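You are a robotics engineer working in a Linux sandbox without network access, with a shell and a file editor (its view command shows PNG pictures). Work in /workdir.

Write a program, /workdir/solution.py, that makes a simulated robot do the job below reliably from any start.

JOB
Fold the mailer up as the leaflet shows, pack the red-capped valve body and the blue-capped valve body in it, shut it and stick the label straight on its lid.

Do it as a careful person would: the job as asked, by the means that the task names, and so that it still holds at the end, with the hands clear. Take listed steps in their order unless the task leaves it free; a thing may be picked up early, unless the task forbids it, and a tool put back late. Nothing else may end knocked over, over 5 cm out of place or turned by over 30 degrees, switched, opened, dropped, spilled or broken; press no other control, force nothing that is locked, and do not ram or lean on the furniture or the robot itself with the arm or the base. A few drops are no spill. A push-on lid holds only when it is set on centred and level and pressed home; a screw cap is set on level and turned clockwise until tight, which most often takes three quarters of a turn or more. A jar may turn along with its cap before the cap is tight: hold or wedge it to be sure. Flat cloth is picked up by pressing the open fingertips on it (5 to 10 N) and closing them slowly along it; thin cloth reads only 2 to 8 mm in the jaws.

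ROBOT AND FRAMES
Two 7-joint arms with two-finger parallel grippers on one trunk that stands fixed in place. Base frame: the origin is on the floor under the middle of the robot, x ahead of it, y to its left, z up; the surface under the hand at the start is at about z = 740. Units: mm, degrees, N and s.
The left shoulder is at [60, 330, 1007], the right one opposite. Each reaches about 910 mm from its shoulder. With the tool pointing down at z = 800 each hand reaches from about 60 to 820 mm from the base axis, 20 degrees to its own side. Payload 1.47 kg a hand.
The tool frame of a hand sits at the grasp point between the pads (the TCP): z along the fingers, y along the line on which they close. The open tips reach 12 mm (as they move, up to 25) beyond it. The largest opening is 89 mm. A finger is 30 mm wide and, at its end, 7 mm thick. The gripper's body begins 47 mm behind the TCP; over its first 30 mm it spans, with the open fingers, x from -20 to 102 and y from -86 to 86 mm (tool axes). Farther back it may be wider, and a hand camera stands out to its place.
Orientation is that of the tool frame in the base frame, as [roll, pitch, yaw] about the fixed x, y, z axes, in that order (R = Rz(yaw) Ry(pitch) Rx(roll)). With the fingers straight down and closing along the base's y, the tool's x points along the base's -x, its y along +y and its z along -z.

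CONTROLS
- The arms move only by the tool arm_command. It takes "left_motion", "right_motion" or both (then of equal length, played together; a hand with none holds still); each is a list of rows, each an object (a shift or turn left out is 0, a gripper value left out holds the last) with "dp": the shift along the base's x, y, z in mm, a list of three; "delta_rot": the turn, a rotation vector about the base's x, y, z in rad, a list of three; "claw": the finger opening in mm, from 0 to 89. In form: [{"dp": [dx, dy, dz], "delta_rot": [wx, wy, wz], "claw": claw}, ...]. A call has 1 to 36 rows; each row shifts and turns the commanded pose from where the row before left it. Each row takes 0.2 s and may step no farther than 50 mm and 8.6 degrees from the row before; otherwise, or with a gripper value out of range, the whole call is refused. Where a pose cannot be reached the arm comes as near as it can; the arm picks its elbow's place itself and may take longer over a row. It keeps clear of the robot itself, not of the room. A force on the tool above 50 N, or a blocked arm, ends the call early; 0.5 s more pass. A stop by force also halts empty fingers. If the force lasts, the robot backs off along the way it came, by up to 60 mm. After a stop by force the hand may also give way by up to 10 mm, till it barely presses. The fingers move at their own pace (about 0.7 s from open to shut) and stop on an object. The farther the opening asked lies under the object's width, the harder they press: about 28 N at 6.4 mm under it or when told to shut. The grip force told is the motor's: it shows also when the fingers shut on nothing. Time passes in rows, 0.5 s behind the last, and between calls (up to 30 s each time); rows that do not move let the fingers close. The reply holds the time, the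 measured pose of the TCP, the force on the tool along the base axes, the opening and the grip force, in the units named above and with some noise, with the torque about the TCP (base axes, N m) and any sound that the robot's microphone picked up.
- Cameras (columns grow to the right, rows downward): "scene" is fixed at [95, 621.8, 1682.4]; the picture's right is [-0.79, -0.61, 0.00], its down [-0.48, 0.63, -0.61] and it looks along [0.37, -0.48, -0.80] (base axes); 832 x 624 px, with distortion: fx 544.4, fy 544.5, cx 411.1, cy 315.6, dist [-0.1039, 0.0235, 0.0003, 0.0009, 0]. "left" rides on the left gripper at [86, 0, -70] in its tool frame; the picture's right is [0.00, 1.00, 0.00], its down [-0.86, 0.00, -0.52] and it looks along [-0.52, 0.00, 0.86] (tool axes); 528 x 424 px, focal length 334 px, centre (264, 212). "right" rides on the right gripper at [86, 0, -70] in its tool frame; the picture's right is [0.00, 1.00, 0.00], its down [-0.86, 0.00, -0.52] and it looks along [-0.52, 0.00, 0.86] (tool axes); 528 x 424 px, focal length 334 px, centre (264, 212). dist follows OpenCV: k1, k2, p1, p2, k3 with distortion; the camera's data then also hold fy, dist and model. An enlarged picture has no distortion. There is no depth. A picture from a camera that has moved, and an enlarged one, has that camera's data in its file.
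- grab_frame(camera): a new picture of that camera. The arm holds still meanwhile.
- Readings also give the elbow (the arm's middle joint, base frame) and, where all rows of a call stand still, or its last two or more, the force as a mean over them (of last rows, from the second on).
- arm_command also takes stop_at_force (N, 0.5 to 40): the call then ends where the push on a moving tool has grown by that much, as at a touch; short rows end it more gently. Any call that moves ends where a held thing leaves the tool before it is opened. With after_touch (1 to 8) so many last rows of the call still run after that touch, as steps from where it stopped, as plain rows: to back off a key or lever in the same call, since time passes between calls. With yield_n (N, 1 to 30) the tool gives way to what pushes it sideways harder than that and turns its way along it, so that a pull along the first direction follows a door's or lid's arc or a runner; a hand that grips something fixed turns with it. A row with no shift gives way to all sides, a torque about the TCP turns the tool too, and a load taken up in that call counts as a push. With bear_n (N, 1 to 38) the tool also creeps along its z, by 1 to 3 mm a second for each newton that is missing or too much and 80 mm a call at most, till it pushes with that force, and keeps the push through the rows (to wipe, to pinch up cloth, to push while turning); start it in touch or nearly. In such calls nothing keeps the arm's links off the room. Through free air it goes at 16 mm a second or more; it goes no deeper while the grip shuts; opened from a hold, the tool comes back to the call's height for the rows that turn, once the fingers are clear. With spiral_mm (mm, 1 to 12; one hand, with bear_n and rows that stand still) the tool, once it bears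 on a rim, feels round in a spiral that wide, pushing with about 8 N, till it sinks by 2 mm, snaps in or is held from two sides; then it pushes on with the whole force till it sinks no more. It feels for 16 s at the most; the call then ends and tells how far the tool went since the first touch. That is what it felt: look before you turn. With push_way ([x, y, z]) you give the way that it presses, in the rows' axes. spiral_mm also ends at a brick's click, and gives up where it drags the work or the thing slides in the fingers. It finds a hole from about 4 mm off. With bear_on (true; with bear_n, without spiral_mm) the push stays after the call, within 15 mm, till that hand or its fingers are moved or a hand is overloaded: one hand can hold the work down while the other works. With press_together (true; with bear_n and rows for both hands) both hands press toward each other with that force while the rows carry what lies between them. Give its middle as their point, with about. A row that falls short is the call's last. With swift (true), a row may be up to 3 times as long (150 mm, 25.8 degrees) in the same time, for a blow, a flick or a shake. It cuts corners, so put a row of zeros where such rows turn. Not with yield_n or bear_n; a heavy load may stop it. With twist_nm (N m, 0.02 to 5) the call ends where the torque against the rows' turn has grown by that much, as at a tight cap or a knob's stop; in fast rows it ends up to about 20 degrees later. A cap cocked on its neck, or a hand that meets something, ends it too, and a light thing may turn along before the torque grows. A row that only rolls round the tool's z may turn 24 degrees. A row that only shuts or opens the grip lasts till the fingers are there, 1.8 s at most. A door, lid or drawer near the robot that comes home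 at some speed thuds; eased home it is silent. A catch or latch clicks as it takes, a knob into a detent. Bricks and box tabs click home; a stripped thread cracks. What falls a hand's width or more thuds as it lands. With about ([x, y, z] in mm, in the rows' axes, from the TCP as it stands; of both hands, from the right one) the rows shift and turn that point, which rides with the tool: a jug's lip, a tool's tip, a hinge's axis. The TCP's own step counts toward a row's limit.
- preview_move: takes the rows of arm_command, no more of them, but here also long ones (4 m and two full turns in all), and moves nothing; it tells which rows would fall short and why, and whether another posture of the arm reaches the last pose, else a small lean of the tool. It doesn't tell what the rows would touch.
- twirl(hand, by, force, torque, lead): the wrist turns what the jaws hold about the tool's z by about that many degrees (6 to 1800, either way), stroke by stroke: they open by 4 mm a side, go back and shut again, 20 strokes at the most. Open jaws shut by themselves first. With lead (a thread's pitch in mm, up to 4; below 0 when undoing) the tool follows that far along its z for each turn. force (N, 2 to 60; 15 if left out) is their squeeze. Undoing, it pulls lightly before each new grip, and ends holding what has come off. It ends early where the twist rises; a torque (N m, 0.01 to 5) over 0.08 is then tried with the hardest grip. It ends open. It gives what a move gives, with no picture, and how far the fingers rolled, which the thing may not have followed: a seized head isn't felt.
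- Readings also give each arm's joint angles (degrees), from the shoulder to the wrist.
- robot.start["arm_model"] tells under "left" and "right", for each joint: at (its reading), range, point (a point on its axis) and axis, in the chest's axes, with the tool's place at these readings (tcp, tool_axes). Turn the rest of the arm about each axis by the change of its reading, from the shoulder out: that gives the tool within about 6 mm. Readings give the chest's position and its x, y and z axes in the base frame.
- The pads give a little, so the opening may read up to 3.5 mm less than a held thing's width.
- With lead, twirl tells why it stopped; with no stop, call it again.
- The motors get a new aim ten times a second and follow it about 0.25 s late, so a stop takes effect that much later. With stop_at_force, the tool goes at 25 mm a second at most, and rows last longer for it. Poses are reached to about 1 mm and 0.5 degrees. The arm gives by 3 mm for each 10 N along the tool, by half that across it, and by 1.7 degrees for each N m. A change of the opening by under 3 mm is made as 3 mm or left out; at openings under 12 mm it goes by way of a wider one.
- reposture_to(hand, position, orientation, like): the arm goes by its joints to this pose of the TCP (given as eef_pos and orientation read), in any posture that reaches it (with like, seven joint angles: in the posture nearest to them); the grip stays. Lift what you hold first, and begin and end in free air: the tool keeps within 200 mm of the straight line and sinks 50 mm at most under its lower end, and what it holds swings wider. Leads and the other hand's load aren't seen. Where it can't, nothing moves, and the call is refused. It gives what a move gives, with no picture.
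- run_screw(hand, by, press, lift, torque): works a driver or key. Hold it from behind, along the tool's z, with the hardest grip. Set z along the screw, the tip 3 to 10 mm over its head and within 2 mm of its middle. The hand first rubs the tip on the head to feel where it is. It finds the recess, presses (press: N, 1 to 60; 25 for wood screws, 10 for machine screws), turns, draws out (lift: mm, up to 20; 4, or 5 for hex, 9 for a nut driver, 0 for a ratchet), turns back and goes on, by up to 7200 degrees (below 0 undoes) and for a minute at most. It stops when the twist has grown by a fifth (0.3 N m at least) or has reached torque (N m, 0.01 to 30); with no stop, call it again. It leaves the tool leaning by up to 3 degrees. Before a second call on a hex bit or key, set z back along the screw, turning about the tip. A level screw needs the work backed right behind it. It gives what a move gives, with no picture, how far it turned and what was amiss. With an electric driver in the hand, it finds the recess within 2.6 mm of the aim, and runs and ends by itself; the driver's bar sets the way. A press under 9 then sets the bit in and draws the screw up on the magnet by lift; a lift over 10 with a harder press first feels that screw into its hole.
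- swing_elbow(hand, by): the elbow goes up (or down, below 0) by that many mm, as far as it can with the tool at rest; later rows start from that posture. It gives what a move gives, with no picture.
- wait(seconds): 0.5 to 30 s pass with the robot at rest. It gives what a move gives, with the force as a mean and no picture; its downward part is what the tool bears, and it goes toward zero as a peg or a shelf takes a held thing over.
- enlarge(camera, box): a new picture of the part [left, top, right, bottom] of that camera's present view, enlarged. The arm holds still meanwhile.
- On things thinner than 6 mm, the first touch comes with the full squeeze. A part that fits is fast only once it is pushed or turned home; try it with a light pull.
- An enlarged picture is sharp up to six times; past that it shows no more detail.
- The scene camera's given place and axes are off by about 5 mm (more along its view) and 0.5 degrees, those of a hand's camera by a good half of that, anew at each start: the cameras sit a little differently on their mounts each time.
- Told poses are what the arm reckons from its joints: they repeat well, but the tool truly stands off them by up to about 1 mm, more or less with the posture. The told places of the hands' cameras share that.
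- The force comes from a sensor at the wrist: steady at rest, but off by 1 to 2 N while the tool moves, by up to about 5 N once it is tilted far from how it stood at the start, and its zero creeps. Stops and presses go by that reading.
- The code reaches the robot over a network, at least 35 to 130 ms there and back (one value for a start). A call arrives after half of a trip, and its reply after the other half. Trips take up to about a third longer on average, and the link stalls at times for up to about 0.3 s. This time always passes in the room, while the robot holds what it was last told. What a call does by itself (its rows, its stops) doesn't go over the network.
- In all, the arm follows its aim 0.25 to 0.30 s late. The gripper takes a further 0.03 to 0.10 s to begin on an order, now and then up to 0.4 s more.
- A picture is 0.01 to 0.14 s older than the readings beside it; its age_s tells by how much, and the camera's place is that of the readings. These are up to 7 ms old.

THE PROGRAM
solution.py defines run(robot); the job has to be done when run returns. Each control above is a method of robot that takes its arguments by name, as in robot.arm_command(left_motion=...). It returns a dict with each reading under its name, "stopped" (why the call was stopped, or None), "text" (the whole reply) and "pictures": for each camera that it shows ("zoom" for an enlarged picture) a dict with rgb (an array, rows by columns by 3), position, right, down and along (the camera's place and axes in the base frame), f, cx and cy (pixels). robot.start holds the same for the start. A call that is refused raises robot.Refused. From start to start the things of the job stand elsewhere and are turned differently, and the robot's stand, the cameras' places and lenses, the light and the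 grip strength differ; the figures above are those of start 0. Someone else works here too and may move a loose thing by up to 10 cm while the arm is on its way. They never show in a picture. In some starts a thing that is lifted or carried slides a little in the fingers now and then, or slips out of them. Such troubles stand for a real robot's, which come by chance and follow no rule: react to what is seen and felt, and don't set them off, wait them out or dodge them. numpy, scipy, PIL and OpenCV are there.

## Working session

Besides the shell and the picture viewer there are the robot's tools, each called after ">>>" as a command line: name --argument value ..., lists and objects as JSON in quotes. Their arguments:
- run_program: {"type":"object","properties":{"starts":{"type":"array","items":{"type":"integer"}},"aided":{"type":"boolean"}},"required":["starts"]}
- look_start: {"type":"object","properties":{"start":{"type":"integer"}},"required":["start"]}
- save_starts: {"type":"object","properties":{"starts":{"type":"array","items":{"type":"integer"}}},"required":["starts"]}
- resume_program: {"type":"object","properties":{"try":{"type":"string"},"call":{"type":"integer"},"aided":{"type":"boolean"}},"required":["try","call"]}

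Start 0 reads:
t: 0.0
left_eef_pos: [407.9, 218.2, 1040.9]
left_orientation: [180.0, 0.0, 180.0]
left_wrist_force: [0.0, 0.0, 0.0]
left_moment: [0.0, 0.0, 0.0]
left_width: 88.9
left_gripper_force: 0.1
left_joint angles: [37.4, -23.1, -16.3, 126.5, -6.5, 76.0, -156.0]
left_elbow: [14.0, 383.0, 1295.7]
right_eef_pos: [442.9, -135.8, 1053.3]
right_orientation: [-179.9, 0.0, 180.0]
right_wrist_force: [0.0, 0.0, 0.0]
right_moment: [0.0, 0.0, 0.0]
right_width: 88.9
right_gripper_force: 0.1
right_joint angles: [55.8, -10.9, -26.2, 113.1, -5.0, 76.8, -148.8]
right_elbow: [74.0, -351.0, 1304.0]
chest position: [0.0, 0.1, 1007.0]
chest axes: [[1.0, 0.0, 0.0], [0.0, 1.0, 0.0], [0.0, 0.0, 1.0]]
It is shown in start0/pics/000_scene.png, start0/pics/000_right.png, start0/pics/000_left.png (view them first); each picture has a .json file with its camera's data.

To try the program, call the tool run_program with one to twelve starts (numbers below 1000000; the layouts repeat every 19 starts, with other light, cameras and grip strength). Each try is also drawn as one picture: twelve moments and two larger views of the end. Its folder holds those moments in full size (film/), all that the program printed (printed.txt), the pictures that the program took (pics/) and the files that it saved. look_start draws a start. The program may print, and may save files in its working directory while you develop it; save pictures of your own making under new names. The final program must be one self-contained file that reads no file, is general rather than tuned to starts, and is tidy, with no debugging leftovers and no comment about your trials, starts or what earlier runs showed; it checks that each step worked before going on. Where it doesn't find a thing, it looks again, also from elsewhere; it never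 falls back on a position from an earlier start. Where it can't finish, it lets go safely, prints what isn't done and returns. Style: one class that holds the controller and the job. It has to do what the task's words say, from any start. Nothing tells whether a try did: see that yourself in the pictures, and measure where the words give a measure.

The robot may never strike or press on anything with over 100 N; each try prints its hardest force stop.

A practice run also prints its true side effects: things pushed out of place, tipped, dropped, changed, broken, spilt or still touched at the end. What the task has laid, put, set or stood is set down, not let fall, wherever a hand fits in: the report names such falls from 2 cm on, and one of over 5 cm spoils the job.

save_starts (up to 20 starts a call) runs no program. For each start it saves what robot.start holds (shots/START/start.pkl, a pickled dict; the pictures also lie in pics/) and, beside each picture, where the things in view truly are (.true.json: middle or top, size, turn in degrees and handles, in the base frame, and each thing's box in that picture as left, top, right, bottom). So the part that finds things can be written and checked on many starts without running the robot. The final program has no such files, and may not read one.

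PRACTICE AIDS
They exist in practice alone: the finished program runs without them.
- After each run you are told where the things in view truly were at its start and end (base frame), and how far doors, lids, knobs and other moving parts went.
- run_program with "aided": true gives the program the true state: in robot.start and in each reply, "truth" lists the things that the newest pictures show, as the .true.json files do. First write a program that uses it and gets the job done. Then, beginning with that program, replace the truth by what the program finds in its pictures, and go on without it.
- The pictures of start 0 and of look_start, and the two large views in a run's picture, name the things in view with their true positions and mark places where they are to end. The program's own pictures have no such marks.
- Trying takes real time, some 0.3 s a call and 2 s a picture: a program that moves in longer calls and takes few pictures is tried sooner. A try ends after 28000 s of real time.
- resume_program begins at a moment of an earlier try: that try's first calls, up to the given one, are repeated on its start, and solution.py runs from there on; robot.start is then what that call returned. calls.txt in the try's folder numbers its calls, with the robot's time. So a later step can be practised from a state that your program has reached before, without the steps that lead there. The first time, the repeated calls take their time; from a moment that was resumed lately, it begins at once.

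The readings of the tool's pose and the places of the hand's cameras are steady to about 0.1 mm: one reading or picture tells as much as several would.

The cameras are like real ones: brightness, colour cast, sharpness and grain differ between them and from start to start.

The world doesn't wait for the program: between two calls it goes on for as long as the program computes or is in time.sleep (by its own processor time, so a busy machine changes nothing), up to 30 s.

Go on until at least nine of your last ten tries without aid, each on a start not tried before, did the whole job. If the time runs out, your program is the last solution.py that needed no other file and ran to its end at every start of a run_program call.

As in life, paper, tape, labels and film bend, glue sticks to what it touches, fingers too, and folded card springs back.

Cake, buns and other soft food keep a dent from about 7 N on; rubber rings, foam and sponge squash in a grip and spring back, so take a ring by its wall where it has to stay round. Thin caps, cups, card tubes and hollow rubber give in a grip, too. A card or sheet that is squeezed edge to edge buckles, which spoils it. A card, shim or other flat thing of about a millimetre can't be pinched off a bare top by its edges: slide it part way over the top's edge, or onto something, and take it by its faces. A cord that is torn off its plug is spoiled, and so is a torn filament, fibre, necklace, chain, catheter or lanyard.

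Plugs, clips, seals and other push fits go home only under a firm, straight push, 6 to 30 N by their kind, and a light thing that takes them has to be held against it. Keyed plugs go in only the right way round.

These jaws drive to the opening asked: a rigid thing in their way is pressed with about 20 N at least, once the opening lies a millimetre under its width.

```bash
cd /workdir; ls -laR . | head -50; cat start0/pics/*.json; nproc; free -g; python3 -c "import cv2, numpy, scipy; print(cv2.__version__, numpy.__version__, scipy.__version__)"
```

```text
.:
total 16
drwxr-xr-x  4 agent agent 4096 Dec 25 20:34 .
drwxr-xr-x 22 root  root  4096 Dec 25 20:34 ..
drwxr-xr-x  2 agent agent 4096 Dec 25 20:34 pics
drwxr-xr-x  3 agent agent 4096 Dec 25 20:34 start0

./pics:
total 8
drwxr-xr-x 2 agent agent 4096 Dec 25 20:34 .
drwxr-xr-x 4 agent agent 4096 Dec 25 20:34 ..

./start0:
total 12
drwxr-xr-x 3 agent agent 4096 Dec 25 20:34 .
drwxr-xr-x 4 agent agent 4096 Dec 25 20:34 ..
drwxr-xr-x 2 agent agent 4096 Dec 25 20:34 pics

./start0/pics:
total 1464
drwxr-xr-x 2 agent agent   4096 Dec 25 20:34 .
drwxr-xr-x 3 agent agent   4096 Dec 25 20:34 ..
-rw-r--r-- 1 agent agent    194 Jan  1  1970 000_left.json
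-rw-r--r-- 1 agent agent 352395 Jan  1  1970 000_left.png
-rw-r--r-- 1 agent agent    192 Jan  1  1970 000_right.json
-rw-r--r-- 1 agent agent 339359 Jan  1  1970 000_right.png
-rw-r--r-- 1 agent agent    274 Jan  1  1970 000_scene.json
-rw-r--r-- 1 agent agent 781891 Jan  1  1970 000_scene.png
{"position": [321.9, 218.5, 1111.6], "right": [-0.0008, 1.0, 0.0018], "down": [0.8564, -0.0002, 0.5164], "along": [0.5164, 0.0019, -0.8564], "f": 334.3, "cx": 264.0, "cy": 212.0, "age_s": 0.025}{"position": [356.7, -136.2, 1124.0], "right": [0.0, 1.0, -0.0006], "down": [0.8563, 0.0003, 0.5166], "along": [0.5166, -0.0005, -0.8563], "f": 334.3, "cx": 264.0, "cy": 212.0, "age_s": 0.033}{"position": [95.0, 621.8, 1682.4], "right": [-0.7938, -0.6082, 0.0], "down": [-0.4839, 0.6315, -0.6058], "along": [0.3685, -0.4809, -0.7956], "f": 544.4, "cx": 411.1, "cy": 315.6, "fy": 544.5, "dist": [-0.1039, 0.0235, 0.0003, 0.0009, 0], "model": "radial", "age_s": 0.118}2
               total        used        free      shared  buff/cache   available
Mem:               3           0           3           0           0           3
Swap:              0           0           0
4.12.0 2.3.5 1.16.1
```

View /workdir/start0/pics/000_scene.png

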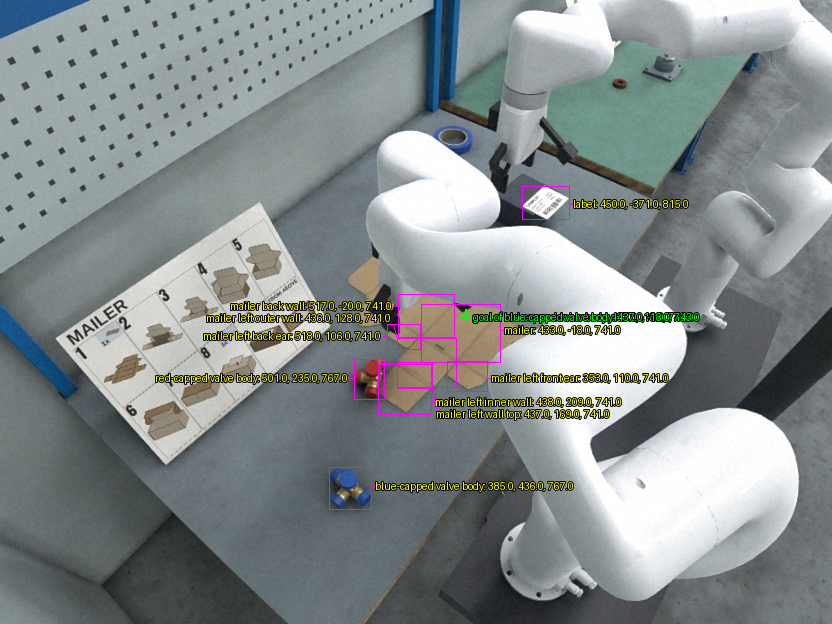

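View /workdir/start0/pics/000_right.png

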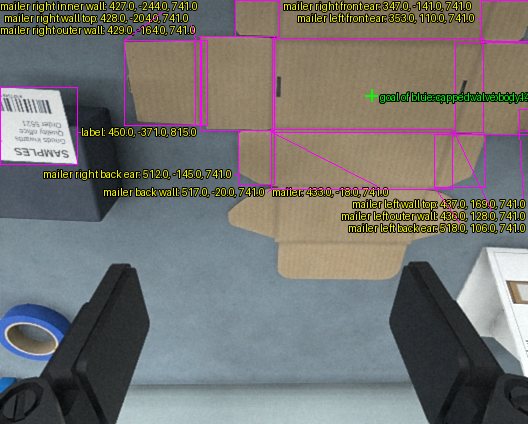

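View /workdir/start0/pics/000_left.png

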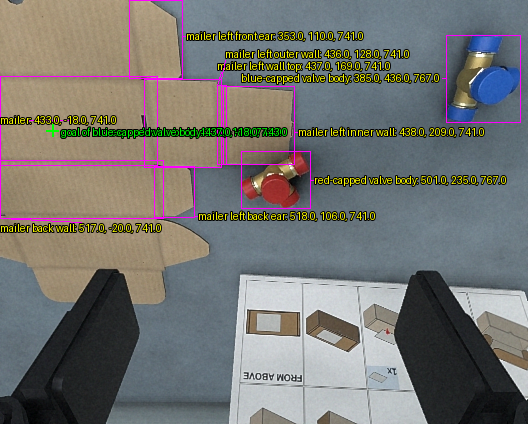

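>>> save_starts --starts '[0,1,2,3,4,5,6,7,8,9,10,11,12,13,14,15,16,17,18]'

```text
shots/0: start.pkl, pics/000_scene.true.json, pics/000_right.true.json, pics/000_left.true.json
shots/1: start.pkl, pics/000_scene.true.json, pics/000_right.true.json, pics/000_left.true.json
shots/2: start.pkl, pics/000_scene.true.json, pics/000_right.true.json, pics/000_left.true.json
shots/3: start.pkl, pics/000_scene.true.json, pics/000_right.true.json, pics/000_left.true.json
shots/4: start.pkl, pics/000_scene.true.json, pics/000_right.true.json, pics/000_left.true.json
shots/5: start.pkl, pics/000_scene.true.json, pics/000_right.true.json, pics/000_left.true.json
shots/6: start.pkl, pics/000_scene.true.json, pics/000_right.true.json, pics/000_left.true.json
shots/7: start.pkl, pics/000_scene.true.json, pics/000_right.true.json, pics/000_left.true.json
shots/8: start.pkl, pics/000_scene.true.json, pics/000_right.true.json, pics/000_left.true.json
shots/9: start.pkl, pics/000_scene.true.json, pics/000_right.true.json, pics/000_left.true.json
shots/10: start.pkl, pics/000_scene.true.json, pics/000_right.true.json, pics/000_left.true.json
shots/11: start.pkl, pics/000_scene.true.json, pics/000_right.true.json, pics/000_left.true.json
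shots/12: start.pkl, pics/000_scene.true.json, pics/000_right.true.json, pics/000_left.true.json
shots/13: start.pkl, pics/000_scene.true.json, pics/000_right.true.json, pics/000_left.true.json
shots/14: start.pkl, pics/000_scene.true.json, pics/000_right.true.json, pics/000_left.true.json
shots/15: start.pkl, pics/000_scene.true.json, pics/000_right.true.json, pics/000_left.true.json
shots/16: start.pkl, pics/000_scene.true.json, pics/000_right.true.json, pics/000_left.true.json
shots/17: start.pkl, pics/000_scene.true.json, pics/000_right.true.json, pics/000_left.true.json
shots/18: start.pkl, pics/000_scene.true.json, pics/000_right.true.json, pics/000_left.true.json
```

```bash
cd /workdir; ls shots/0 shots/0/pics; python3 - <<'E'
import json,pickle
for c in ['scene','right','left']:
    d=json.load(open(f'shots/0/pics/000_{c}.true.json'))
    print(c, type(d))
    if c=='scene' or True:
        for t in (d if isinstance(d,list) else d.get('things',d)):
            print('  ',t)
s=pickle.load(open('shots/0/start.pkl','rb'))
for k,v in s.items():
    if k not in('pictures',): print(k,':',v)
print({k:list(v.keys()) for k,v in s['pictures'].items()})
E
```

```text
shots/0:
pics
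start.pkl

shots/0/pics:
000_left.json
000_left.png
000_left.true.json
000_right.json
000_right.png
000_right.true.json
000_scene.json
000_scene.png
000_scene.true.json
scene <class 'dict'>
   {'name': 'mailer', 'centre': [433.0, -18.0, 741.0], 'size': [216.0, 93.0, 3.0], 'yaw': -91.0, 'tilt': 0, 'foot_top_z': [740.0, 743.0], 'box': [421, 304, 500, 362]}
   {'name': 'red-capped valve body', 'centre': [501.0, 235.0, 767.0], 'size': [78.0, 54.0, 54.0], 'yaw': 120.0, 'tilt': 0, 'foot_top_z': [740.0, 794.0], 'box': [354, 359, 384, 399]}
   {'name': 'mailer inside', 'top': [437.0, -18.0, 743.0], 'size': [172.0, 66.0], 'yaw': -91.0}
   {'name': 'blue-capped valve body', 'centre': [385.0, 436.0, 767.0], 'size': [78.0, 54.0, 54.0], 'yaw': 178.0, 'tilt': 0, 'foot_top_z': [740.0, 794.0], 'box': [329, 467, 371, 509]}
   {'name': 'label', 'centre': [450.0, -371.0, 815.0], 'size': [100.0, 70.0, 0.0], 'yaw': -93.0, 'tilt': 0, 'foot_top_z': [815.0, 816.0], 'box': [522, 186, 569, 219]}
   {'name': 'mailer left inner wall', 'centre': [438.0, 209.0, 741.0], 'handles': [[439.0, 239.0, 741.0]], 'moves': 'turns', 'axis': [1.0, -0.02, 0.0], 'pivot': [437.0, 172.0, 741.0], 'now': -0.0, 'shut_open': [90.0, 0.0], 'box': [378, 364, 431, 414]}
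   {'name': 'mailer left wall top', 'centre': [437.0, 169.0, 741.0], 'moves': 'turns', 'axis': [1.0, -0.02, 0.0], 'pivot': [437.0, 166.0, 741.0], 'now': -0.0, 'shut_open': [90.0, 0.0], 'box': [397, 362, 432, 388]}
   {'name': 'mailer right outer wall', 'centre': [429.0, -164.0, 741.0], 'moves': 'turns', 'axis': [-1.0, 0.02, 0.0], 'pivot': [430.0, -126.0, 741.0], 'now': -0.0, 'shut_open': [90.0, 0.0]}
   {'name': 'mailer left outer wall', 'centre': [436.0, 128.0, 741.0], 'moves': 'turns', 'axis': [1.0, -0.02, 0.0], 'pivot': [435.0, 91.0, 741.0], 'now': -0.0, 'shut_open': [90.0, 0.0], 'box': [397, 338, 456, 387]}
   {'name': 'mailer right back ear', 'centre': [512.0, -145.0, 741.0], 'handles': [[508.0, -159.0, 741.0]], 'moves': 'turns', 'axis': [-1.0, 0.02, 0.0], 'pivot': [515.0, -125.0, 741.0], 'now': 0.0, 'shut_open': [90.0, 0.0]}
   {'name': 'mailer right wall top', 'centre': [428.0, -204.0, 741.0], 'moves': 'turns', 'axis': [-1.0, 0.02, 0.0], 'pivot': [428.0, -201.0, 741.0], 'now': 0.0, 'shut_open': [90.0, 0.0]}
   {'name': 'mailer left front ear', 'centre': [353.0, 110.0, 741.0], 'handles': [[357.0, 124.0, 741.0]], 'moves': 'turns', 'axis': [1.0, -0.02, 0.0], 'pivot': [351.0, 89.0, 741.0], 'now': -0.0, 'shut_open': [90.0, 0.0], 'box': [447, 361, 487, 391]}
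   {'name': 'mailer right front ear', 'centre': [347.0, -141.0, 741.0], 'handles': [[350.0, -155.0, 741.0]], 'moves': 'turns', 'axis': [-1.0, 0.02, 0.0], 'pivot': [345.0, -120.0, 741.0], 'now': -0.0, 'shut_open': [90.0, 0.0]}
   {'name': 'mailer right inner wall', 'centre': [427.0, -244.0, 741.0], 'handles': [[426.0, -274.0, 741.0]], 'moves': 'turns', 'axis': [-1.0, 0.02, 0.0], 'pivot': [428.0, -208.0, 741.0], 'now': 0.0, 'shut_open': [90.0, 0.0]}
   {'name': 'mailer left back ear', 'centre': [518.0, 106.0, 741.0], 'handles': [[515.0, 120.0, 741.0]], 'moves': 'turns', 'axis': [1.0, -0.02, 0.0], 'pivot': [520.0, 85.0, 741.0], 'now': 0.0, 'shut_open': [90.0, 0.0], 'box': [387, 324, 420, 349]}
   {'name': 'mailer back wall', 'centre': [517.0, -20.0, 741.0], 'moves': 'turns', 'axis': [-0.02, -1.0, 0.0], 'pivot': [479.0, -19.0, 741.0], 'now': -0.0, 'shut_open': [90.0, 0.0], 'box': [398, 294, 454, 337]}
right <class 'dict'>
   {'name': 'mailer', 'centre': [433.0, -18.0, 741.0], 'size': [216.0, 93.0, 3.0], 'yaw': -91.0, 'tilt': 0, 'foot_top_z': [740.0, 743.0], 'box': [272, 38, 483, 132]}
   {'name': 'red-capped valve body', 'centre': [501.0, 235.0, 767.0], 'size': [78.0, 54.0, 54.0], 'yaw': 120.0, 'tilt': 0, 'foot_top_z': [740.0, 794.0]}
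   {'name': 'mailer inside', 'top': [437.0, -18.0, 743.0], 'size': [172.0, 66.0], 'yaw': -91.0}
   {'name': 'blue-capped valve body', 'centre': [385.0, 436.0, 767.0], 'size': [78.0, 54.0, 54.0], 'yaw': 178.0, 'tilt': 0, 'foot_top_z': [740.0, 794.0]}
   {'name': 'label', 'centre': [450.0, -371.0, 815.0], 'size': [100.0, 70.0, 0.0], 'yaw': -93.0, 'tilt': 0, 'foot_top_z': [815.0, 816.0], 'box': [0, 87, 77, 164]}
   {'name': 'mailer left inner wall', 'centre': [438.0, 209.0, 741.0], 'handles': [[439.0, 239.0, 741.0]], 'moves': 'turns', 'axis': [1.0, -0.02, 0.0], 'pivot': [437.0, 172.0, 741.0], 'now': -0.0, 'shut_open': [90.0, 0.0]}
   {'name': 'mailer left wall top', 'centre': [437.0, 169.0, 741.0], 'moves': 'turns', 'axis': [1.0, -0.02, 0.0], 'pivot': [437.0, 166.0, 741.0], 'now': -0.0, 'shut_open': [90.0, 0.0], 'box': [519, 109, 528, 131]}
   {'name': 'mailer right outer wall', 'centre': [429.0, -164.0, 741.0], 'moves': 'turns', 'axis': [-1.0, 0.02, 0.0], 'pivot': [430.0, -126.0, 741.0], 'now': -0.0, 'shut_open': [90.0, 0.0], 'box': [200, 36, 274, 130]}
   {'name': 'mailer left outer wall', 'centre': [436.0, 128.0, 741.0], 'moves': 'turns', 'axis': [1.0, -0.02, 0.0], 'pivot': [435.0, 91.0, 741.0], 'now': -0.0, 'shut_open': [90.0, 0.0], 'box': [455, 42, 528, 134]}
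   {'name': 'mailer right back ear', 'centre': [512.0, -145.0, 741.0], 'handles': [[508.0, -159.0, 741.0]], 'moves': 'turns', 'axis': [-1.0, 0.02, 0.0], 'pivot': [515.0, -125.0, 741.0], 'now': 0.0, 'shut_open': [90.0, 0.0], 'box': [238, 130, 274, 184]}
   {'name': 'mailer right wall top', 'centre': [428.0, -204.0, 741.0], 'moves': 'turns', 'axis': [-1.0, 0.02, 0.0], 'pivot': [428.0, -201.0, 741.0], 'now': 0.0, 'shut_open': [90.0, 0.0], 'box': [195, 40, 207, 125]}
   {'name': 'mailer left front ear', 'centre': [353.0, 110.0, 741.0], 'handles': [[357.0, 124.0, 741.0]], 'moves': 'turns', 'axis': [1.0, -0.02, 0.0], 'pivot': [351.0, 89.0, 741.0], 'now': -0.0, 'shut_open': [90.0, 0.0], 'box': [481, 0, 528, 41]}
   {'name': 'mailer right front ear', 'centre': [347.0, -141.0, 741.0], 'handles': [[350.0, -155.0, 741.0]], 'moves': 'turns', 'axis': [-1.0, 0.02, 0.0], 'pivot': [345.0, -120.0, 741.0], 'now': -0.0, 'shut_open': [90.0, 0.0], 'box': [235, 0, 279, 36]}
   {'name': 'mailer right inner wall', 'centre': [427.0, -244.0, 741.0], 'handles': [[426.0, -274.0, 741.0]], 'moves': 'turns', 'axis': [-1.0, 0.02, 0.0], 'pivot': [428.0, -208.0, 741.0], 'now': 0.0, 'shut_open': [90.0, 0.0], 'box': [124, 40, 201, 125]}
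   {'name': 'mailer left back ear', 'centre': [518.0, 106.0, 741.0], 'handles': [[515.0, 120.0, 741.0]], 'moves': 'turns', 'axis': [1.0, -0.02, 0.0], 'pivot': [520.0, 85.0, 741.0], 'now': 0.0, 'shut_open': [90.0, 0.0], 'box': [434, 134, 485, 187]}
   {'name': 'mailer back wall', 'centre': [517.0, -20.0, 741.0], 'moves': 'turns', 'axis': [-0.02, -1.0, 0.0], 'pivot': [479.0, -19.0, 741.0], 'now': -0.0, 'shut_open': [90.0, 0.0], 'box': [271, 129, 452, 189]}
left <class 'dict'>
   {'name': 'mailer', 'centre': [433.0, -18.0, 741.0], 'size': [216.0, 93.0, 3.0], 'yaw': -91.0, 'tilt': 0, 'foot_top_z': [740.0, 743.0], 'box': [0, 76, 157, 165]}
   {'name': 'red-capped valve body', 'centre': [501.0, 235.0, 767.0], 'size': [78.0, 54.0, 54.0], 'yaw': 120.0, 'tilt': 0, 'foot_top_z': [740.0, 794.0], 'box': [241, 151, 310, 208]}
   {'name': 'mailer inside', 'top': [437.0, -18.0, 743.0], 'size': [172.0, 66.0], 'yaw': -91.0}
   {'name': 'blue-capped valve body', 'centre': [385.0, 436.0, 767.0], 'size': [78.0, 54.0, 54.0], 'yaw': 178.0, 'tilt': 0, 'foot_top_z': [740.0, 794.0], 'box': [446, 35, 520, 122]}
   {'name': 'label', 'centre': [450.0, -371.0, 815.0], 'size': [100.0, 70.0, 0.0], 'yaw': -93.0, 'tilt': 0, 'foot_top_z': [815.0, 816.0]}
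   {'name': 'mailer left inner wall', 'centre': [438.0, 209.0, 741.0], 'handles': [[439.0, 239.0, 741.0]], 'moves': 'turns', 'axis': [1.0, -0.02, 0.0], 'pivot': [437.0, 172.0, 741.0], 'now': -0.0, 'shut_open': [90.0, 0.0], 'box': [223, 86, 294, 164]}
   {'name': 'mailer left wall top', 'centre': [437.0, 169.0, 741.0], 'moves': 'turns', 'axis': [1.0, -0.02, 0.0], 'pivot': [437.0, 166.0, 741.0], 'now': -0.0, 'shut_open': [90.0, 0.0], 'box': [217, 85, 226, 164]}
   {'name': 'mailer right outer wall', 'centre': [429.0, -164.0, 741.0], 'moves': 'turns', 'axis': [-1.0, 0.02, 0.0], 'pivot': [430.0, -126.0, 741.0], 'now': -0.0, 'shut_open': [90.0, 0.0]}
   {'name': 'mailer left outer wall', 'centre': [436.0, 128.0, 741.0], 'moves': 'turns', 'axis': [1.0, -0.02, 0.0], 'pivot': [435.0, 91.0, 741.0], 'now': -0.0, 'shut_open': [90.0, 0.0], 'box': [144, 79, 221, 167]}
   {'name': 'mailer right back ear', 'centre': [512.0, -145.0, 741.0], 'handles': [[508.0, -159.0, 741.0]], 'moves': 'turns', 'axis': [-1.0, 0.02, 0.0], 'pivot': [515.0, -125.0, 741.0], 'now': 0.0, 'shut_open': [90.0, 0.0]}
   {'name': 'mailer right wall top', 'centre': [428.0, -204.0, 741.0], 'moves': 'turns', 'axis': [-1.0, 0.02, 0.0], 'pivot': [428.0, -201.0, 741.0], 'now': 0.0, 'shut_open': [90.0, 0.0]}
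   {'name': 'mailer left front ear', 'centre': [353.0, 110.0, 741.0], 'handles': [[357.0, 124.0, 741.0]], 'moves': 'turns', 'axis': [1.0, -0.02, 0.0], 'pivot': [351.0, 89.0, 741.0], 'now': -0.0, 'shut_open': [90.0, 0.0], 'box': [129, 0, 182, 78]}
   {'name': 'mailer right front ear', 'centre': [347.0, -141.0, 741.0], 'handles': [[350.0, -155.0, 741.0]], 'moves': 'turns', 'axis': [-1.0, 0.02, 0.0], 'pivot': [345.0, -120.0, 741.0], 'now': -0.0, 'shut_open': [90.0, 0.0]}
   {'name': 'mailer right inner wall', 'centre': [427.0, -244.0, 741.0], 'handles': [[426.0, -274.0, 741.0]], 'moves': 'turns', 'axis': [-1.0, 0.02, 0.0], 'pivot': [428.0, -208.0, 741.0], 'now': 0.0, 'shut_open': [90.0, 0.0]}
   {'name': 'mailer left back ear', 'centre': [518.0, 106.0, 741.0], 'handles': [[515.0, 120.0, 741.0]], 'moves': 'turns', 'axis': [1.0, -0.02, 0.0], 'pivot': [520.0, 85.0, 741.0], 'now': 0.0, 'shut_open': [90.0, 0.0], 'box': [154, 166, 194, 217]}
   {'name': 'mailer back wall', 'centre': [517.0, -20.0, 741.0], 'moves': 'turns', 'axis': [-0.02, -1.0, 0.0], 'pivot': [479.0, -19.0, 741.0], 'now': -0.0, 'shut_open': [90.0, 0.0], 'box': [0, 160, 163, 218]}
stopped : None
text : t: 0.0
left_eef_pos: [407.9, 218.2, 1040.9]
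left_orientation: [180.0, 0.0, 180.0]
left_wrist_force: [0.0, 0.0, 0.0]
left_moment: [0.0, 0.0, 0.0]
left_width: 88.9
left_gripper_force: 0.1
left_joint angles: [37.4, -23.1, -16.3, 126.5, -6.5, 76.0, -156.0]
left_elbow: [14.0, 383.0, 1295.7]
right_eef_pos: [442.9, -135.8, 1053.3]
right_orientation: [-179.9, 0.0, 180.0]
right_wrist_force: [0.0, 0.0, 0.0]
right_moment: [0.0, 0.0, 0.0]
right_width: 88.9
right_gripper_force: 0.1
right_joint angles: [55.8, -10.9, -26.2, 113.1, -5.0, 76.8, -148.8]
right_elbow: [74.0, -351.0, 1304.0]
chest position: [0.0, 0.1, 1007.0]
chest axes: [[1.0, 0.0, 0.0], [0.0, 1.0, 0.0], [0.0, 0.0, 1.0]]
t : 0.0
left_eef_pos : [407.9, 218.2, 1040.9]
left_orientation : [180.0, 0.0, 180.0]
left_wrist_force : [0.0, 0.0, 0.0]
left_moment : [0.0, 0.0, 0.0]
left_width : 88.9
left_gripper_force : 0.1
left_joint angles : [37.4, -23.1, -16.3, 126.5, -6.5, 76.0, -156.0]
left_elbow : [14.0, 383.0, 1295.7]
right_eef_pos : [442.9, -135.8, 1053.3]
right_orientation : [-179.9, 0.0, 180.0]
right_wrist_force : [0.0, 0.0, 0.0]
right_moment : [0.0, 0.0, 0.0]
right_width : 88.9
right_gripper_force : 0.1
right_joint angles : [55.8, -10.9, -26.2, 113.1, -5.0, 76.8, -148.8]
right_elbow : [74.0, -351.0, 1304.0]
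chest position : [0.0, 0.1, 1007.0]
chest axes : [[1.0, 0.0, 0.0], [0.0, 1.0, 0.0], [0.0, 0.0, 1.0]]
arm_model : {'left': {'at': [37.41, -23.13, -16.28, 126.45, -6.54, 75.97, -156.02], 'range': [[-175.0, 175.0], [-116.0, 118.0], [-175.0, 175.0], [-3.0, 181.0], [-175.0, 175.0], [-95.0, 178.0], [-175.0, 175.0]], 'point': [[60.0, 330.0, 0.0], [60.0, 330.0, 0.0], [-31.4, 399.9, 269.4], [14.3, 383.5, 289.2], [338.6, 248.9, 280.7], [338.6, 248.9, 280.7], [408.0, 218.1, 183.6]], 'axis': [[0.0, 0.0, -1.0], [0.6076, 0.7943, 0.0], [0.312, -0.2387, -0.9196], [0.3784, 0.9191, -0.1101], [-0.8864, 0.3941, 0.2431], [0.4063, 0.9137, 0.0003], [0.0005, -0.0006, 1.0]], 'slides': [False, False, False, False, False, False, False], 'tcp': [407.9, 218.2, 33.8], 'tool_axes': [[-1.0, 0.0, 0.0005], [0.0, 1.0, 0.0006], [-0.0005, 0.0006, -1.0]]}, 'right': {'at': [55.78, -10.9, -26.2, 113.11, -5.0, 76.81, -148.81], 'range': [[-175.0, 175.0], [-116.0, 118.0], [-175.0, 175.0], [-3.0, 181.0], [-175.0, 175.0], [-95.0, 178.0], [-175.0, 175.0]], 'point': [[60.0, -330.0, 0.0], [60.0, -330.0, 0.0], [28.8, -375.8, 287.7], [74.0, -350.6, 296.6], [378.0, -174.8, 293.2], [378.0, -174.8, 293.2], [443.0, -135.7, 196.1]], 'axis': [[0.0, 0.0, 1.0], [-0.8269, 0.5623, 0.0], [-0.1064, -0.1564, 0.982], [-0.4982, 0.863, 0.0835], [0.8332, 0.5032, -0.2293], [-0.5172, 0.8558, -0.0014], [-0.0003, -0.0018, -1.0]], 'slides': [False, False, False, False, False, False, False], 'tcp': [443.0, -135.9, 46.4], 'tool_axes': [[-1.0, 0.0008, 0.0003], [0.0008, 1.0, -0.0018], [-0.0003, -0.0018, -1.0]]}}
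{'scene': ['position', 'right', 'down', 'along', 'f', 'cx', 'cy', 'fy', 'dist', 'model', 'age_s', 'rgb'], 'right': ['position', 'right', 'down', 'along', 'f', 'cx', 'cy', 'age_s', 'rgb'], 'left': ['position', 'right', 'down', 'along', 'f', 'cx', 'cy', 'age_s', 'rgb']}
```

```bash
cd /workdir; python3 - <<'E'
import json,pickle,numpy as np
from PIL import Image
ims=[]
for i in range(19):
    s=pickle.load(open(f'shots/{i}/start.pkl','rb'))
    T={}
    for c in ['scene','right','left']:
        d=json.load(open(f'shots/{i}/pics/000_{c}.true.json'))
        if i==0: print(d.keys())
        for t in d['things']: T[t['name']]=t
    def f(n):
        t=T.get(n)
        if not t: return '-'
        return f"{[int(x) for x in t.get('centre',t.get('top'))]} {[int(x) for x in t['size']]} y{t['yaw']:.0f}"
    print(i,'M',f('mailer'),'| R',f('red-capped valve body'),'| B',f('blue-capped valve body'),'| L',f('label'), [n for n in T if not n.startswith('mailer') and n not in('label','red-capped valve body','blue-capped valve body')])
    ims.append(s['pictures']['scene']['rgb'])
for k in range(2):
    W=Image.new('RGB',(416*4,312*3))
    for j,im in enumerate(ims[k*12:k*12+12]):
        W.paste(Image.fromarray(im).resize((416,312),Image.LANCZOS),((j%4)*416,(j//4)*312))
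    W.save(f'/tmp/m{k}.png')
E
```

```text
dict_keys(['time_s', 'things'])
dict_keys(['time_s', 'things'])
dict_keys(['time_s', 'things'])
0 M [433, -18, 741] [216, 93, 3] y-91 | R [501, 235, 767] [78, 54, 54] y120 | B [385, 436, 767] [78, 54, 54] y178 | L [450, -371, 815] [100, 70, 0] y-93 []
1 M [512, -7, 741] [216, 93, 3] y-84 | R [693, 255, 767] [78, 54, 54] y63 | B [667, 352, 767] [78, 54, 54] y175 | L [636, -392, 815] [100, 70, 0] y-66 []
2 M [375, -112, 741] [216, 93, 3] y-126 | R [325, 251, 767] [78, 54, 54] y-172 | B [427, 250, 767] [78, 54, 54] y-104 | L [440, -474, 815] [100, 70, 0] y-66 ['label feeder']
3 M [357, 75, 741] [216, 93, 3] y-110 | R [298, 304, 767] [78, 54, 54] y-41 | B [402, 527, 767] [78, 54, 54] y-66 | L [441, -243, 815] [100, 70, 0] y-108 ['leaflet', 'label feeder']
4 M [360, -16, 741] [216, 93, 3] y-103 | R [320, 342, 767] [78, 54, 54] y66 | B [525, 424, 767] [78, 54, 54] y106 | L [468, -425, 815] [100, 70, 0] y-55 []
5 M [356, 68, 741] [216, 93, 3] y-89 | R [571, 237, 767] [78, 54, 54] y-21 | B [387, 412, 767] [78, 54, 54] y19 | L [602, -321, 815] [100, 70, 0] y-58 []
6 M [494, -72, 741] [216, 93, 3] y-98 | R [647, 319, 767] [78, 54, 54] y-168 | B [430, 261, 767] [78, 54, 54] y-84 | L [610, -397, 815] [100, 70, 0] y-52 []
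7 M [497, -48, 741] [216, 93, 3] y-102 | R [671, 189, 767] [78, 54, 54] y8 | B [596, 313, 767] [78, 54, 54] y-9 | L [658, -431, 815] [100, 70, 0] y-102 []
8 M [550, -41, 741] [216, 93, 3] y-106 | R [695, 268, 767] [78, 54, 54] y90 | B [555, 371, 767] [78, 54, 54] y-166 | L [487, -457, 815] [100, 70, 0] y-119 []
9 M [523, -67, 741] [216, 93, 3] y-65 | R [387, 430, 767] [78, 54, 54] y-37 | B [427, 321, 767] [78, 54, 54] y149 | L [463, -449, 815] [100, 70, 0] y-80 []
10 M [394, 180, 741] [216, 93, 3] y-95 | R [640, 285, 767] [78, 54, 54] y-14 | B [579, 443, 767] [78, 54, 54] y-90 | L [641, -265, 815] [100, 70, 0] y-73 []
11 M [482, -99, 741] [216, 93, 3] y-107 | R [360, 103, 767] [78, 54, 54] y153 | B [550, 362, 767] [78, 54, 54] y-97 | L [486, -442, 815] [100, 70, 0] y-115 []
12 M [552, 5, 741] [216, 93, 3] y-50 | R [660, 279, 767] [78, 54, 54] y125 | B [417, 263, 767] [78, 54, 54] y13 | L [435, -315, 815] [100, 70, 0] y-74 ['label feeder']
13 M [360, -38, 741] [216, 93, 3] y-115 | R [324, 338, 767] [78, 54, 54] y155 | B [398, 478, 767] [78, 54, 54] y72 | L [328, -341, 815] [100, 70, 0] y-68 []
14 M [355, -22, 741] [216, 93, 3] y-95 | R [683, 243, 767] [78, 54, 54] y95 | B [594, 139, 767] [78, 54, 54] y-16 | L [601, -363, 815] [100, 70, 0] y-101 []
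15 M [418, -15, 741] [216, 93, 3] y-107 | R [354, 327, 767] [78, 54, 54] y-128 | B [555, 299, 767] [78, 54, 54] y30 | L [525, -447, 815] [100, 70, 0] y-53 []
16 M [519, 94, 741] [216, 93, 3] y173 | R [316, 402, 767] [78, 54, 54] y-33 | B [519, 336, 767] [78, 54, 54] y-143 | L [340, -405, 815] [100, 70, 0] y-113 ['leaflet']
17 M [456, -32, 741] [216, 93, 3] y-99 | R [529, 365, 767] [78, 54, 54] y-135 | B [360, 231, 767] [78, 54, 54] y-44 | L [357, -398, 815] [100, 70, 0] y-69 ['label feeder']
18 M [368, -31, 741] [216, 93, 3] y-89 | R [390, 453, 767] [78, 54, 54] y-5 | B [645, 328, 767] [78, 54, 54] y-21 | L [651, -379, 815] [100, 70, 0] y-72 []
```

View /tmp/m0.png

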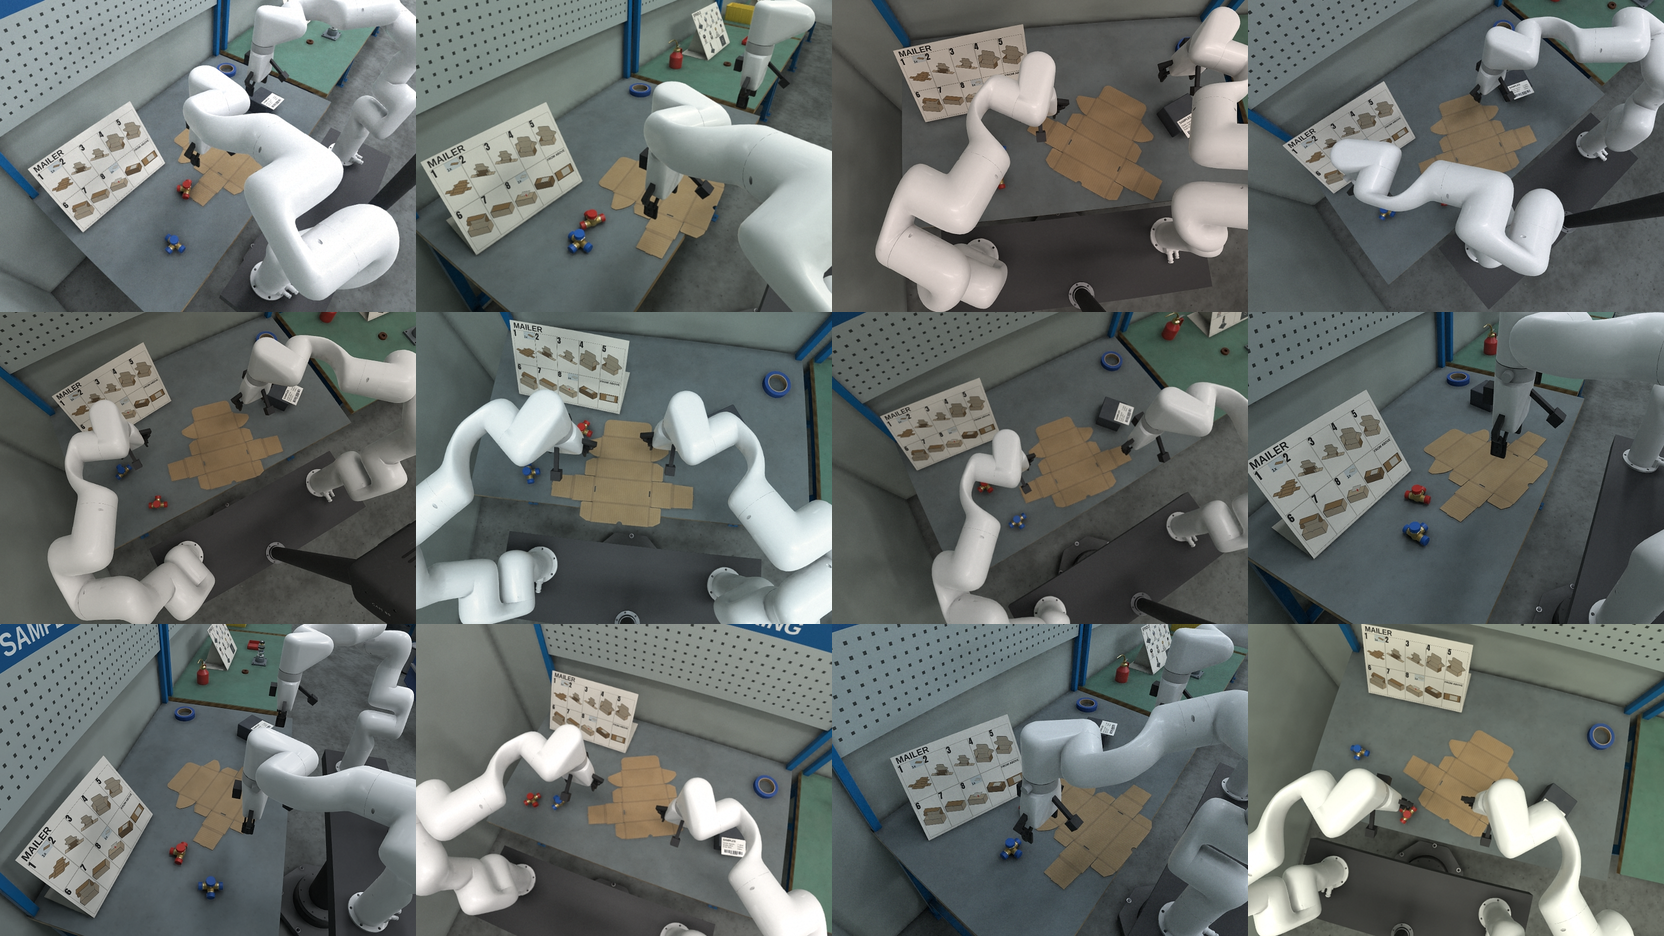

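```bash
cd /workdir; cat > solution.py <<'E'
import numpy as np
from PIL import Image
def run(robot):
    r=robot.enlarge(camera='scene',box=[0,140,350,540])
    Image.fromarray(r['pictures']['zoom']['rgb']).save('leaf_a.png')
    print(r['text'])
    print({k:v for k,v in r['pictures']['zoom'].items() if k!='rgb'}, r['pictures']['zoom']['rgb'].shape)
    print([m for m in dir(robot) if not m.startswith('_')])
    for t in robot.start['truth']: print(t)
E
```

```text
(no output)
```

>>> run_program --starts '[7]' --aided true

```text
start 7: the program ran to its end; ended at 0 s after 1 calls; force stops 0; side effects: none; picture: runs/002_start7/film.png
truly, at the start (base frame, mm): mailer middle [497.0, -48.0, 741.0], turned -102.0 degrees; red-capped valve body middle [671.0, 189.0, 767.0], turned 8.0 degrees; mailer inside top [501.0, -48.0, 743.0], turned -102.0 degrees; blue-capped valve body middle [596.0, 313.0, 767.0], turned -9.0 degrees; label middle [658.0, -431.0, 815.0], turned -102.0 degrees; mailer right front ear middle [390.0, -153.0, 741.0], turned to -0.0 degrees (shut 90.0, open 0.0); mailer right outer wall middle [466.0, -190.0, 741.0], turned to -0.0 degrees (shut 90.0, open 0.0); mailer right wall top middle [458.0, -230.0, 741.0], turned to 0.0 degrees (shut 90.0, open 0.0); mailer front wall middle [415.0, -30.0, 741.0], turned to -0.0 degrees (shut 90.0, open 0.0); mailer right back ear middle [551.0, -187.0, 741.0], turned to 0.0 degrees (shut 90.0, open 0.0); mailer right inner wall middle [449.0, -269.0, 741.0], turned to 0.0 degrees (shut 90.0, open 0.0); mailer left front ear middle [443.0, 92.0, 741.0], turned to -0.0 degrees (shut 90.0, open 0.0); mailer left inner wall middle [545.0, 174.0, 741.0], turned to 0.0 degrees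 (shut 90.0, open 0.0); mailer left wall top middle [537.0, 135.0, 741.0], turned to 0.0 degrees (shut 90.0, open 0.0); mailer back wall middle [579.0, -65.0, 741.0], turned to -0.0 degrees (shut 90.0, open 0.0); mailer left outer wall middle [528.0, 95.0, 741.0], turned to -0.0 degrees (shut 90.0, open 0.0)
truly, at the end (base frame, mm): mailer middle [497.0, -48.0, 741.0], turned -102.0 degrees; red-capped valve body middle [671.0, 189.0, 767.0], turned 8.0 degrees; mailer inside top [501.0, -48.0, 743.0], turned -102.0 degrees; blue-capped valve body middle [596.0, 313.0, 767.0], turned -9.0 degrees; label middle [658.0, -431.0, 815.0], turned -102.0 degrees; mailer right front ear middle [390.0, -153.0, 741.0], turned to -0.0 degrees (shut 90.0, open 0.0); mailer right outer wall middle [466.0, -190.0, 741.0], turned to -0.0 degrees (shut 90.0, open 0.0); mailer right wall top middle [458.0, -230.0, 741.0], turned to 0.0 degrees (shut 90.0, open 0.0); mailer front wall middle [415.0, -30.0, 741.0], turned to -0.0 degrees (shut 90.0, open 0.0); mailer right back ear middle [551.0, -187.0, 741.0], turned to 0.0 degrees (shut 90.0, open 0.0); mailer right inner wall middle [449.0, -269.0, 741.0], turned to 0.0 degrees (shut 90.0, open 0.0); mailer left front ear middle [443.0, 92.0, 741.0], turned to -0.0 degrees (shut 90.0, open 0.0); mailer left inner wall middle [545.0, 174.0, 741.0], turned to 0.0 degrees (shut 90.0, open 0.0); mailer left wall top middle [537.0, 135.0, 741.0], turned to 0.0 degrees (shut 90.0, open 0.0); mailer back wall middle [579.0, -65.0, 741.0], turned to -0.0 degrees (shut 90.0, open 0.0); mailer left outer wall middle [528.0, 95.0, 741.0], turned to -0.0 degrees (shut 90.0, open 0.0)
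truly, parts that move: mailer right front ear turns from 90 (shut) to 0 (open) degrees: -0 at the start, -0 to -0 on the way, -0 at the end; mailer right outer wall turns from 90 (shut) to 0 (open) degrees: -0 at the start, -0 to -0 on the way, -0 at the end; mailer right wall top turns from 90 (shut) to 0 (open) degrees: 0 at the start, 0 to 0 on the way, 0 at the end; mailer front wall turns from 90 (shut) to 0 (open) degrees: -0 at the start, -0 to -0 on the way, -0 at the end; mailer right back ear turns from 90 (shut) to 0 (open) degrees: 0 at the start, 0 to 0 on the way, 0 at the end; mailer right inner wall turns from 90 (shut) to 0 (open) degrees: 0 at the start, 0 to 0 on the way, 0 at the end; mailer left front ear turns from 90 (shut) to 0 (open) degrees: -0 at the start, -0 to -0 on the way, -0 at the end; mailer left inner wall turns from 90 (shut) to 0 (open) degrees: 0 at the start, 0 to 0 on the way, 0 at the end
 -102.0}
{'name': 'blue-capped valve body', 'centre': [596.0, 313.0, 767.0], 'size': [78.0, 54.0, 54.0], 'yaw': -9.0, 'tilt': 0, 'foot_top_z': [740.0, 794.0]}
{'name': 'label', 'centre': [658.0, -431.0, 815.0], 'size': [100.0, 70.0, 0.0], 'yaw': -102.0, 'tilt': 0, 'foot_top_z': [815.0, 816.0]}
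{'name': 'mailer right front ear', 'centre': [390.0, -153.0, 741.0], 'handles': [[391.0, -167.0, 741.0]], 'moves': 'turns', 'axis': [-0.98, 0.21, 0.0], 'pivot': [392.0, -132.0, 741.0], 'now': -0.0, 'shut_open': [90.0, 0.0]}
{'name': 'mailer right outer wall', 'centre': [466.0, -190.0, 741.0], 'moves': 'turns', 'axis': [-0.98, 0.21, 0.0], 'pivot': [474.0, -153.0, 741.0], 'now': -0.0, 'shut_open': [90.0, 0.0]}
{'name': 'mailer right wall top', 'centre': [458.0, -230.0, 741.0], 'moves': 'turns', 'axis': [-0.98, 0.21, 0.0], 'pivot': [458.0, -227.0, 741.0], 'now': 0.0, 'shut_open': [90.0, 0.0]}
{'name': 'mailer front wall', 'centre': [415.0, -30.0, 741.0], 'moves': 'turns', 'axis': [0.21, 0.98, 0.0], 'pivot': [452.0, -38.0, 741.0], 'now': -0.0, 'shut_open': [90.0, 0.0]}
{'name': 'mailer right back ear', 'centre': [551.0, -187.0, 741.0], 'handles': [[545.0, -200.0, 741.0]], 'moves': 'turns', 'axis': [-0.98, 0.21, 0.0], 'pivot': [558.0, -168.0, 741.0], 'now': 0.0, 'shut_open': [90.0, 0.0]}
{'name': 'mailer right inner wall', 'centre': [449.0, -269.0, 741.0], 'handles': [[443.0, -298.0, 741.0]], 'moves': 'turns', 'axis': [-0.98, 0.21, 0.0], 'pivot': [457.0, -233.0, 741.0], 'now': 0.0, 'shut_open': [90.0, 0.0]}
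{'name': 'mailer left front ear', 'centre': [443.0, 92.0, 741.0], 'handles': [[450.0, 105.0, 741.0]], 'moves': 'turns', 'axis': [0.98, -0.21, 0.0], 'pivot': [436.0, 73.0, 741.0], 'now': -0.0, 'shut_open': [90.0, 0.0]}
{'name': 'mailer left inner wall', 'centre': [545.0, 174.0, 741.0], 'handles': [[551.0, 203.0, 741.0]], 'moves': 'turns', 'axis': [0.98, -0.21, 0.0], 'pivot': [537.0, 138.0, 741.0], 'now': 0.0, 'shut_open': [90.0, 0.0]}
{'name': 'mailer left wall top', 'centre': [537.0, 135.0, 741.0], 'moves': 'turns', 'axis': [0.98, -0.21, 0.0], 'pivot': [536.0, 132.0, 741.0], 'now': 0.0, 'shut_open': [90.0, 0.0]}
{'name': 'mailer back wall', 'centre': [579.0, -65.0, 741.0], 'moves': 'turns', 'axis': [-0.21, -0.98, 0.0], 'pivot': [543.0, -57.0, 741.0], 'now': -0.0, 'shut_open': [90.0, 0.0]}
{'name': 'mailer left outer wall', 'centre': [528.0, 95.0, 741.0], 'moves': 'turns', 'axis': [0.98, -0.21, 0.0], 'pivot': [520.0, 58.0, 741.0], 'now': -0.0, 'shut_open': [90.0, 0.0]}
```

```bash
cd /workdir; ls -R runs/002_start7 | head -40; head -c 1500 runs/002_start7/printed.txt; cat runs/002_start7/calls.txt
```

```text
runs/002_start7:
calls.txt
film
film.png
leaf_a.png
pics
printed.txt
solution.py

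runs/002_start7/film:
00_0s.png
01_0s.png
02_0s.png
03_0s.png
04_0s.png
05_0s.png
06_0s.png
07_0s.png
08_0s.png
09_0s.png
10_0s.png
11_0s.png

runs/002_start7/pics:
000_left.json
000_left.png
000_right.json
000_right.png
000_scene.json
000_scene.png
001_zoom.json
001_zoom.png
1.49 times; it has an f, cx and cy of its own
{'position': array([ 252.4,  770.2, 1484.5]), 'right': array([-0.8871, -0.4616,  0.    ]), 'down': array([-0.3054,  0.5868, -0.7499]), 'along': array([ 0.3462, -0.6652, -0.6615]), 'f': 987.8, 'cx': 672.2, 'cy': 274.8, 'age_s': 0.084} (627, 832, 3)
['Refused', 'start']
{'name': 'mailer', 'centre': [497.0, -48.0, 741.0], 'size': [216.0, 93.0, 3.0], 'yaw': -102.0, 'tilt': 0, 'foot_top_z': [740.0, 743.0]}
{'name': 'red-capped valve body', 'centre': [671.0, 189.0, 767.0], 'size': [78.0, 54.0, 54.0], 'yaw': 8.0, 'tilt': 0, 'foot_top_z': [740.0, 794.0]}
{'name': 'mailer inside', 'top': [501.0, -48.0, 743.0], 'size': [172.0, 66.0], 'yaw': -102.0}
{'name': 'blue-capped valve body', 'centre': [596.0, 313.0, 767.0], 'size': [78.0, 54.0, 54.0], 'yaw': -9.0, 'tilt': 0, 'foot_top_z': [740.0, 794.0]}
{'name': 'label', 'centre': [658.0, -431.0, 815.0], 'size': [100.0, 70.0, 0.0], 'yaw': -102.0, 'tilt': 0, 'foot_top_z': [815.0, 816.0]}
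{'name': 'mailer right front ear', 'centre': [390.0, -153.0, 741.0], 'handles': [[391.0, -167.0, 741.0]], 'moves': 'turns', 'axis': [-0.98, 0.21, 0.0], 'pivot': [392.0, -132.0, 741.0], 'now': -0.0, 'shut_open': [90.0, 0.0]}
{'name': 'mailer right outer wall', 'centre': [466.0, -190.0, 741.0], 'moves': 'turns', 'axis': [-0.98, 0.21, 0.0], 'pivot': [474.0, -153.0, 741.0], 'now': -0.0, 'shut_open': [90.0, 0.0]}
{'name': 'mailer right wall top', 'centre': [458.0, -230.0, 741.0], 'moves': 'turns', 'axis': [-0.98, 0.21, 01 0.1 s enlarge
```

View /workdir/runs/002_start7/leaf_a.png

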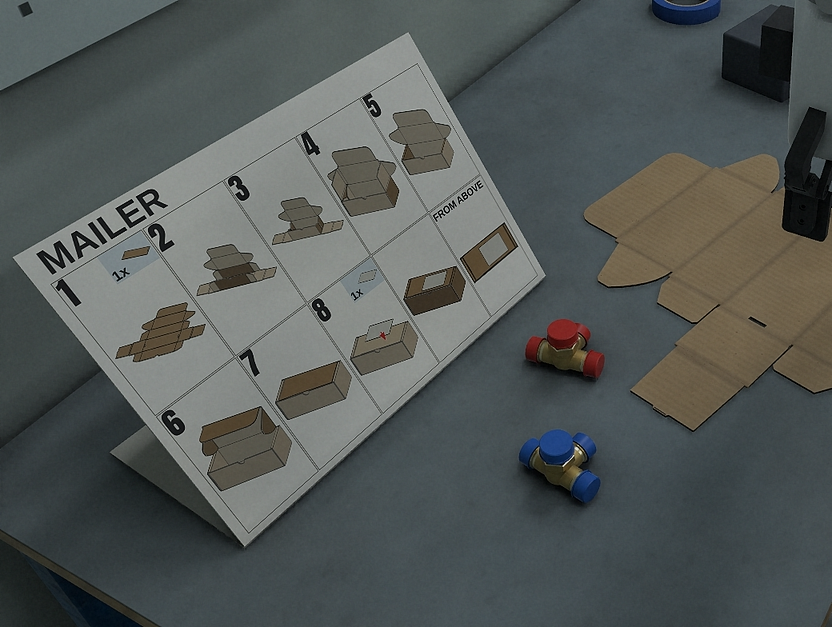

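```bash
cd /workdir; cat > solution.py <<'E'
import numpy as np, pickle
from PIL import Image
def run(robot):
    out=[]
    for x in range(0,330,110):
        for y in range(160,520,85):
            r=robot.enlarge(camera='scene',box=[x,y,x+140,y+105])
            out.append(r['pictures']['zoom'])
    for x in range(340,600,110):
        for y in range(170,430,85):
            r=robot.enlarge(camera='scene',box=[x,y,x+140,y+105])
            out.append(r['pictures']['zoom'])
E
```

```text
(no output)
```

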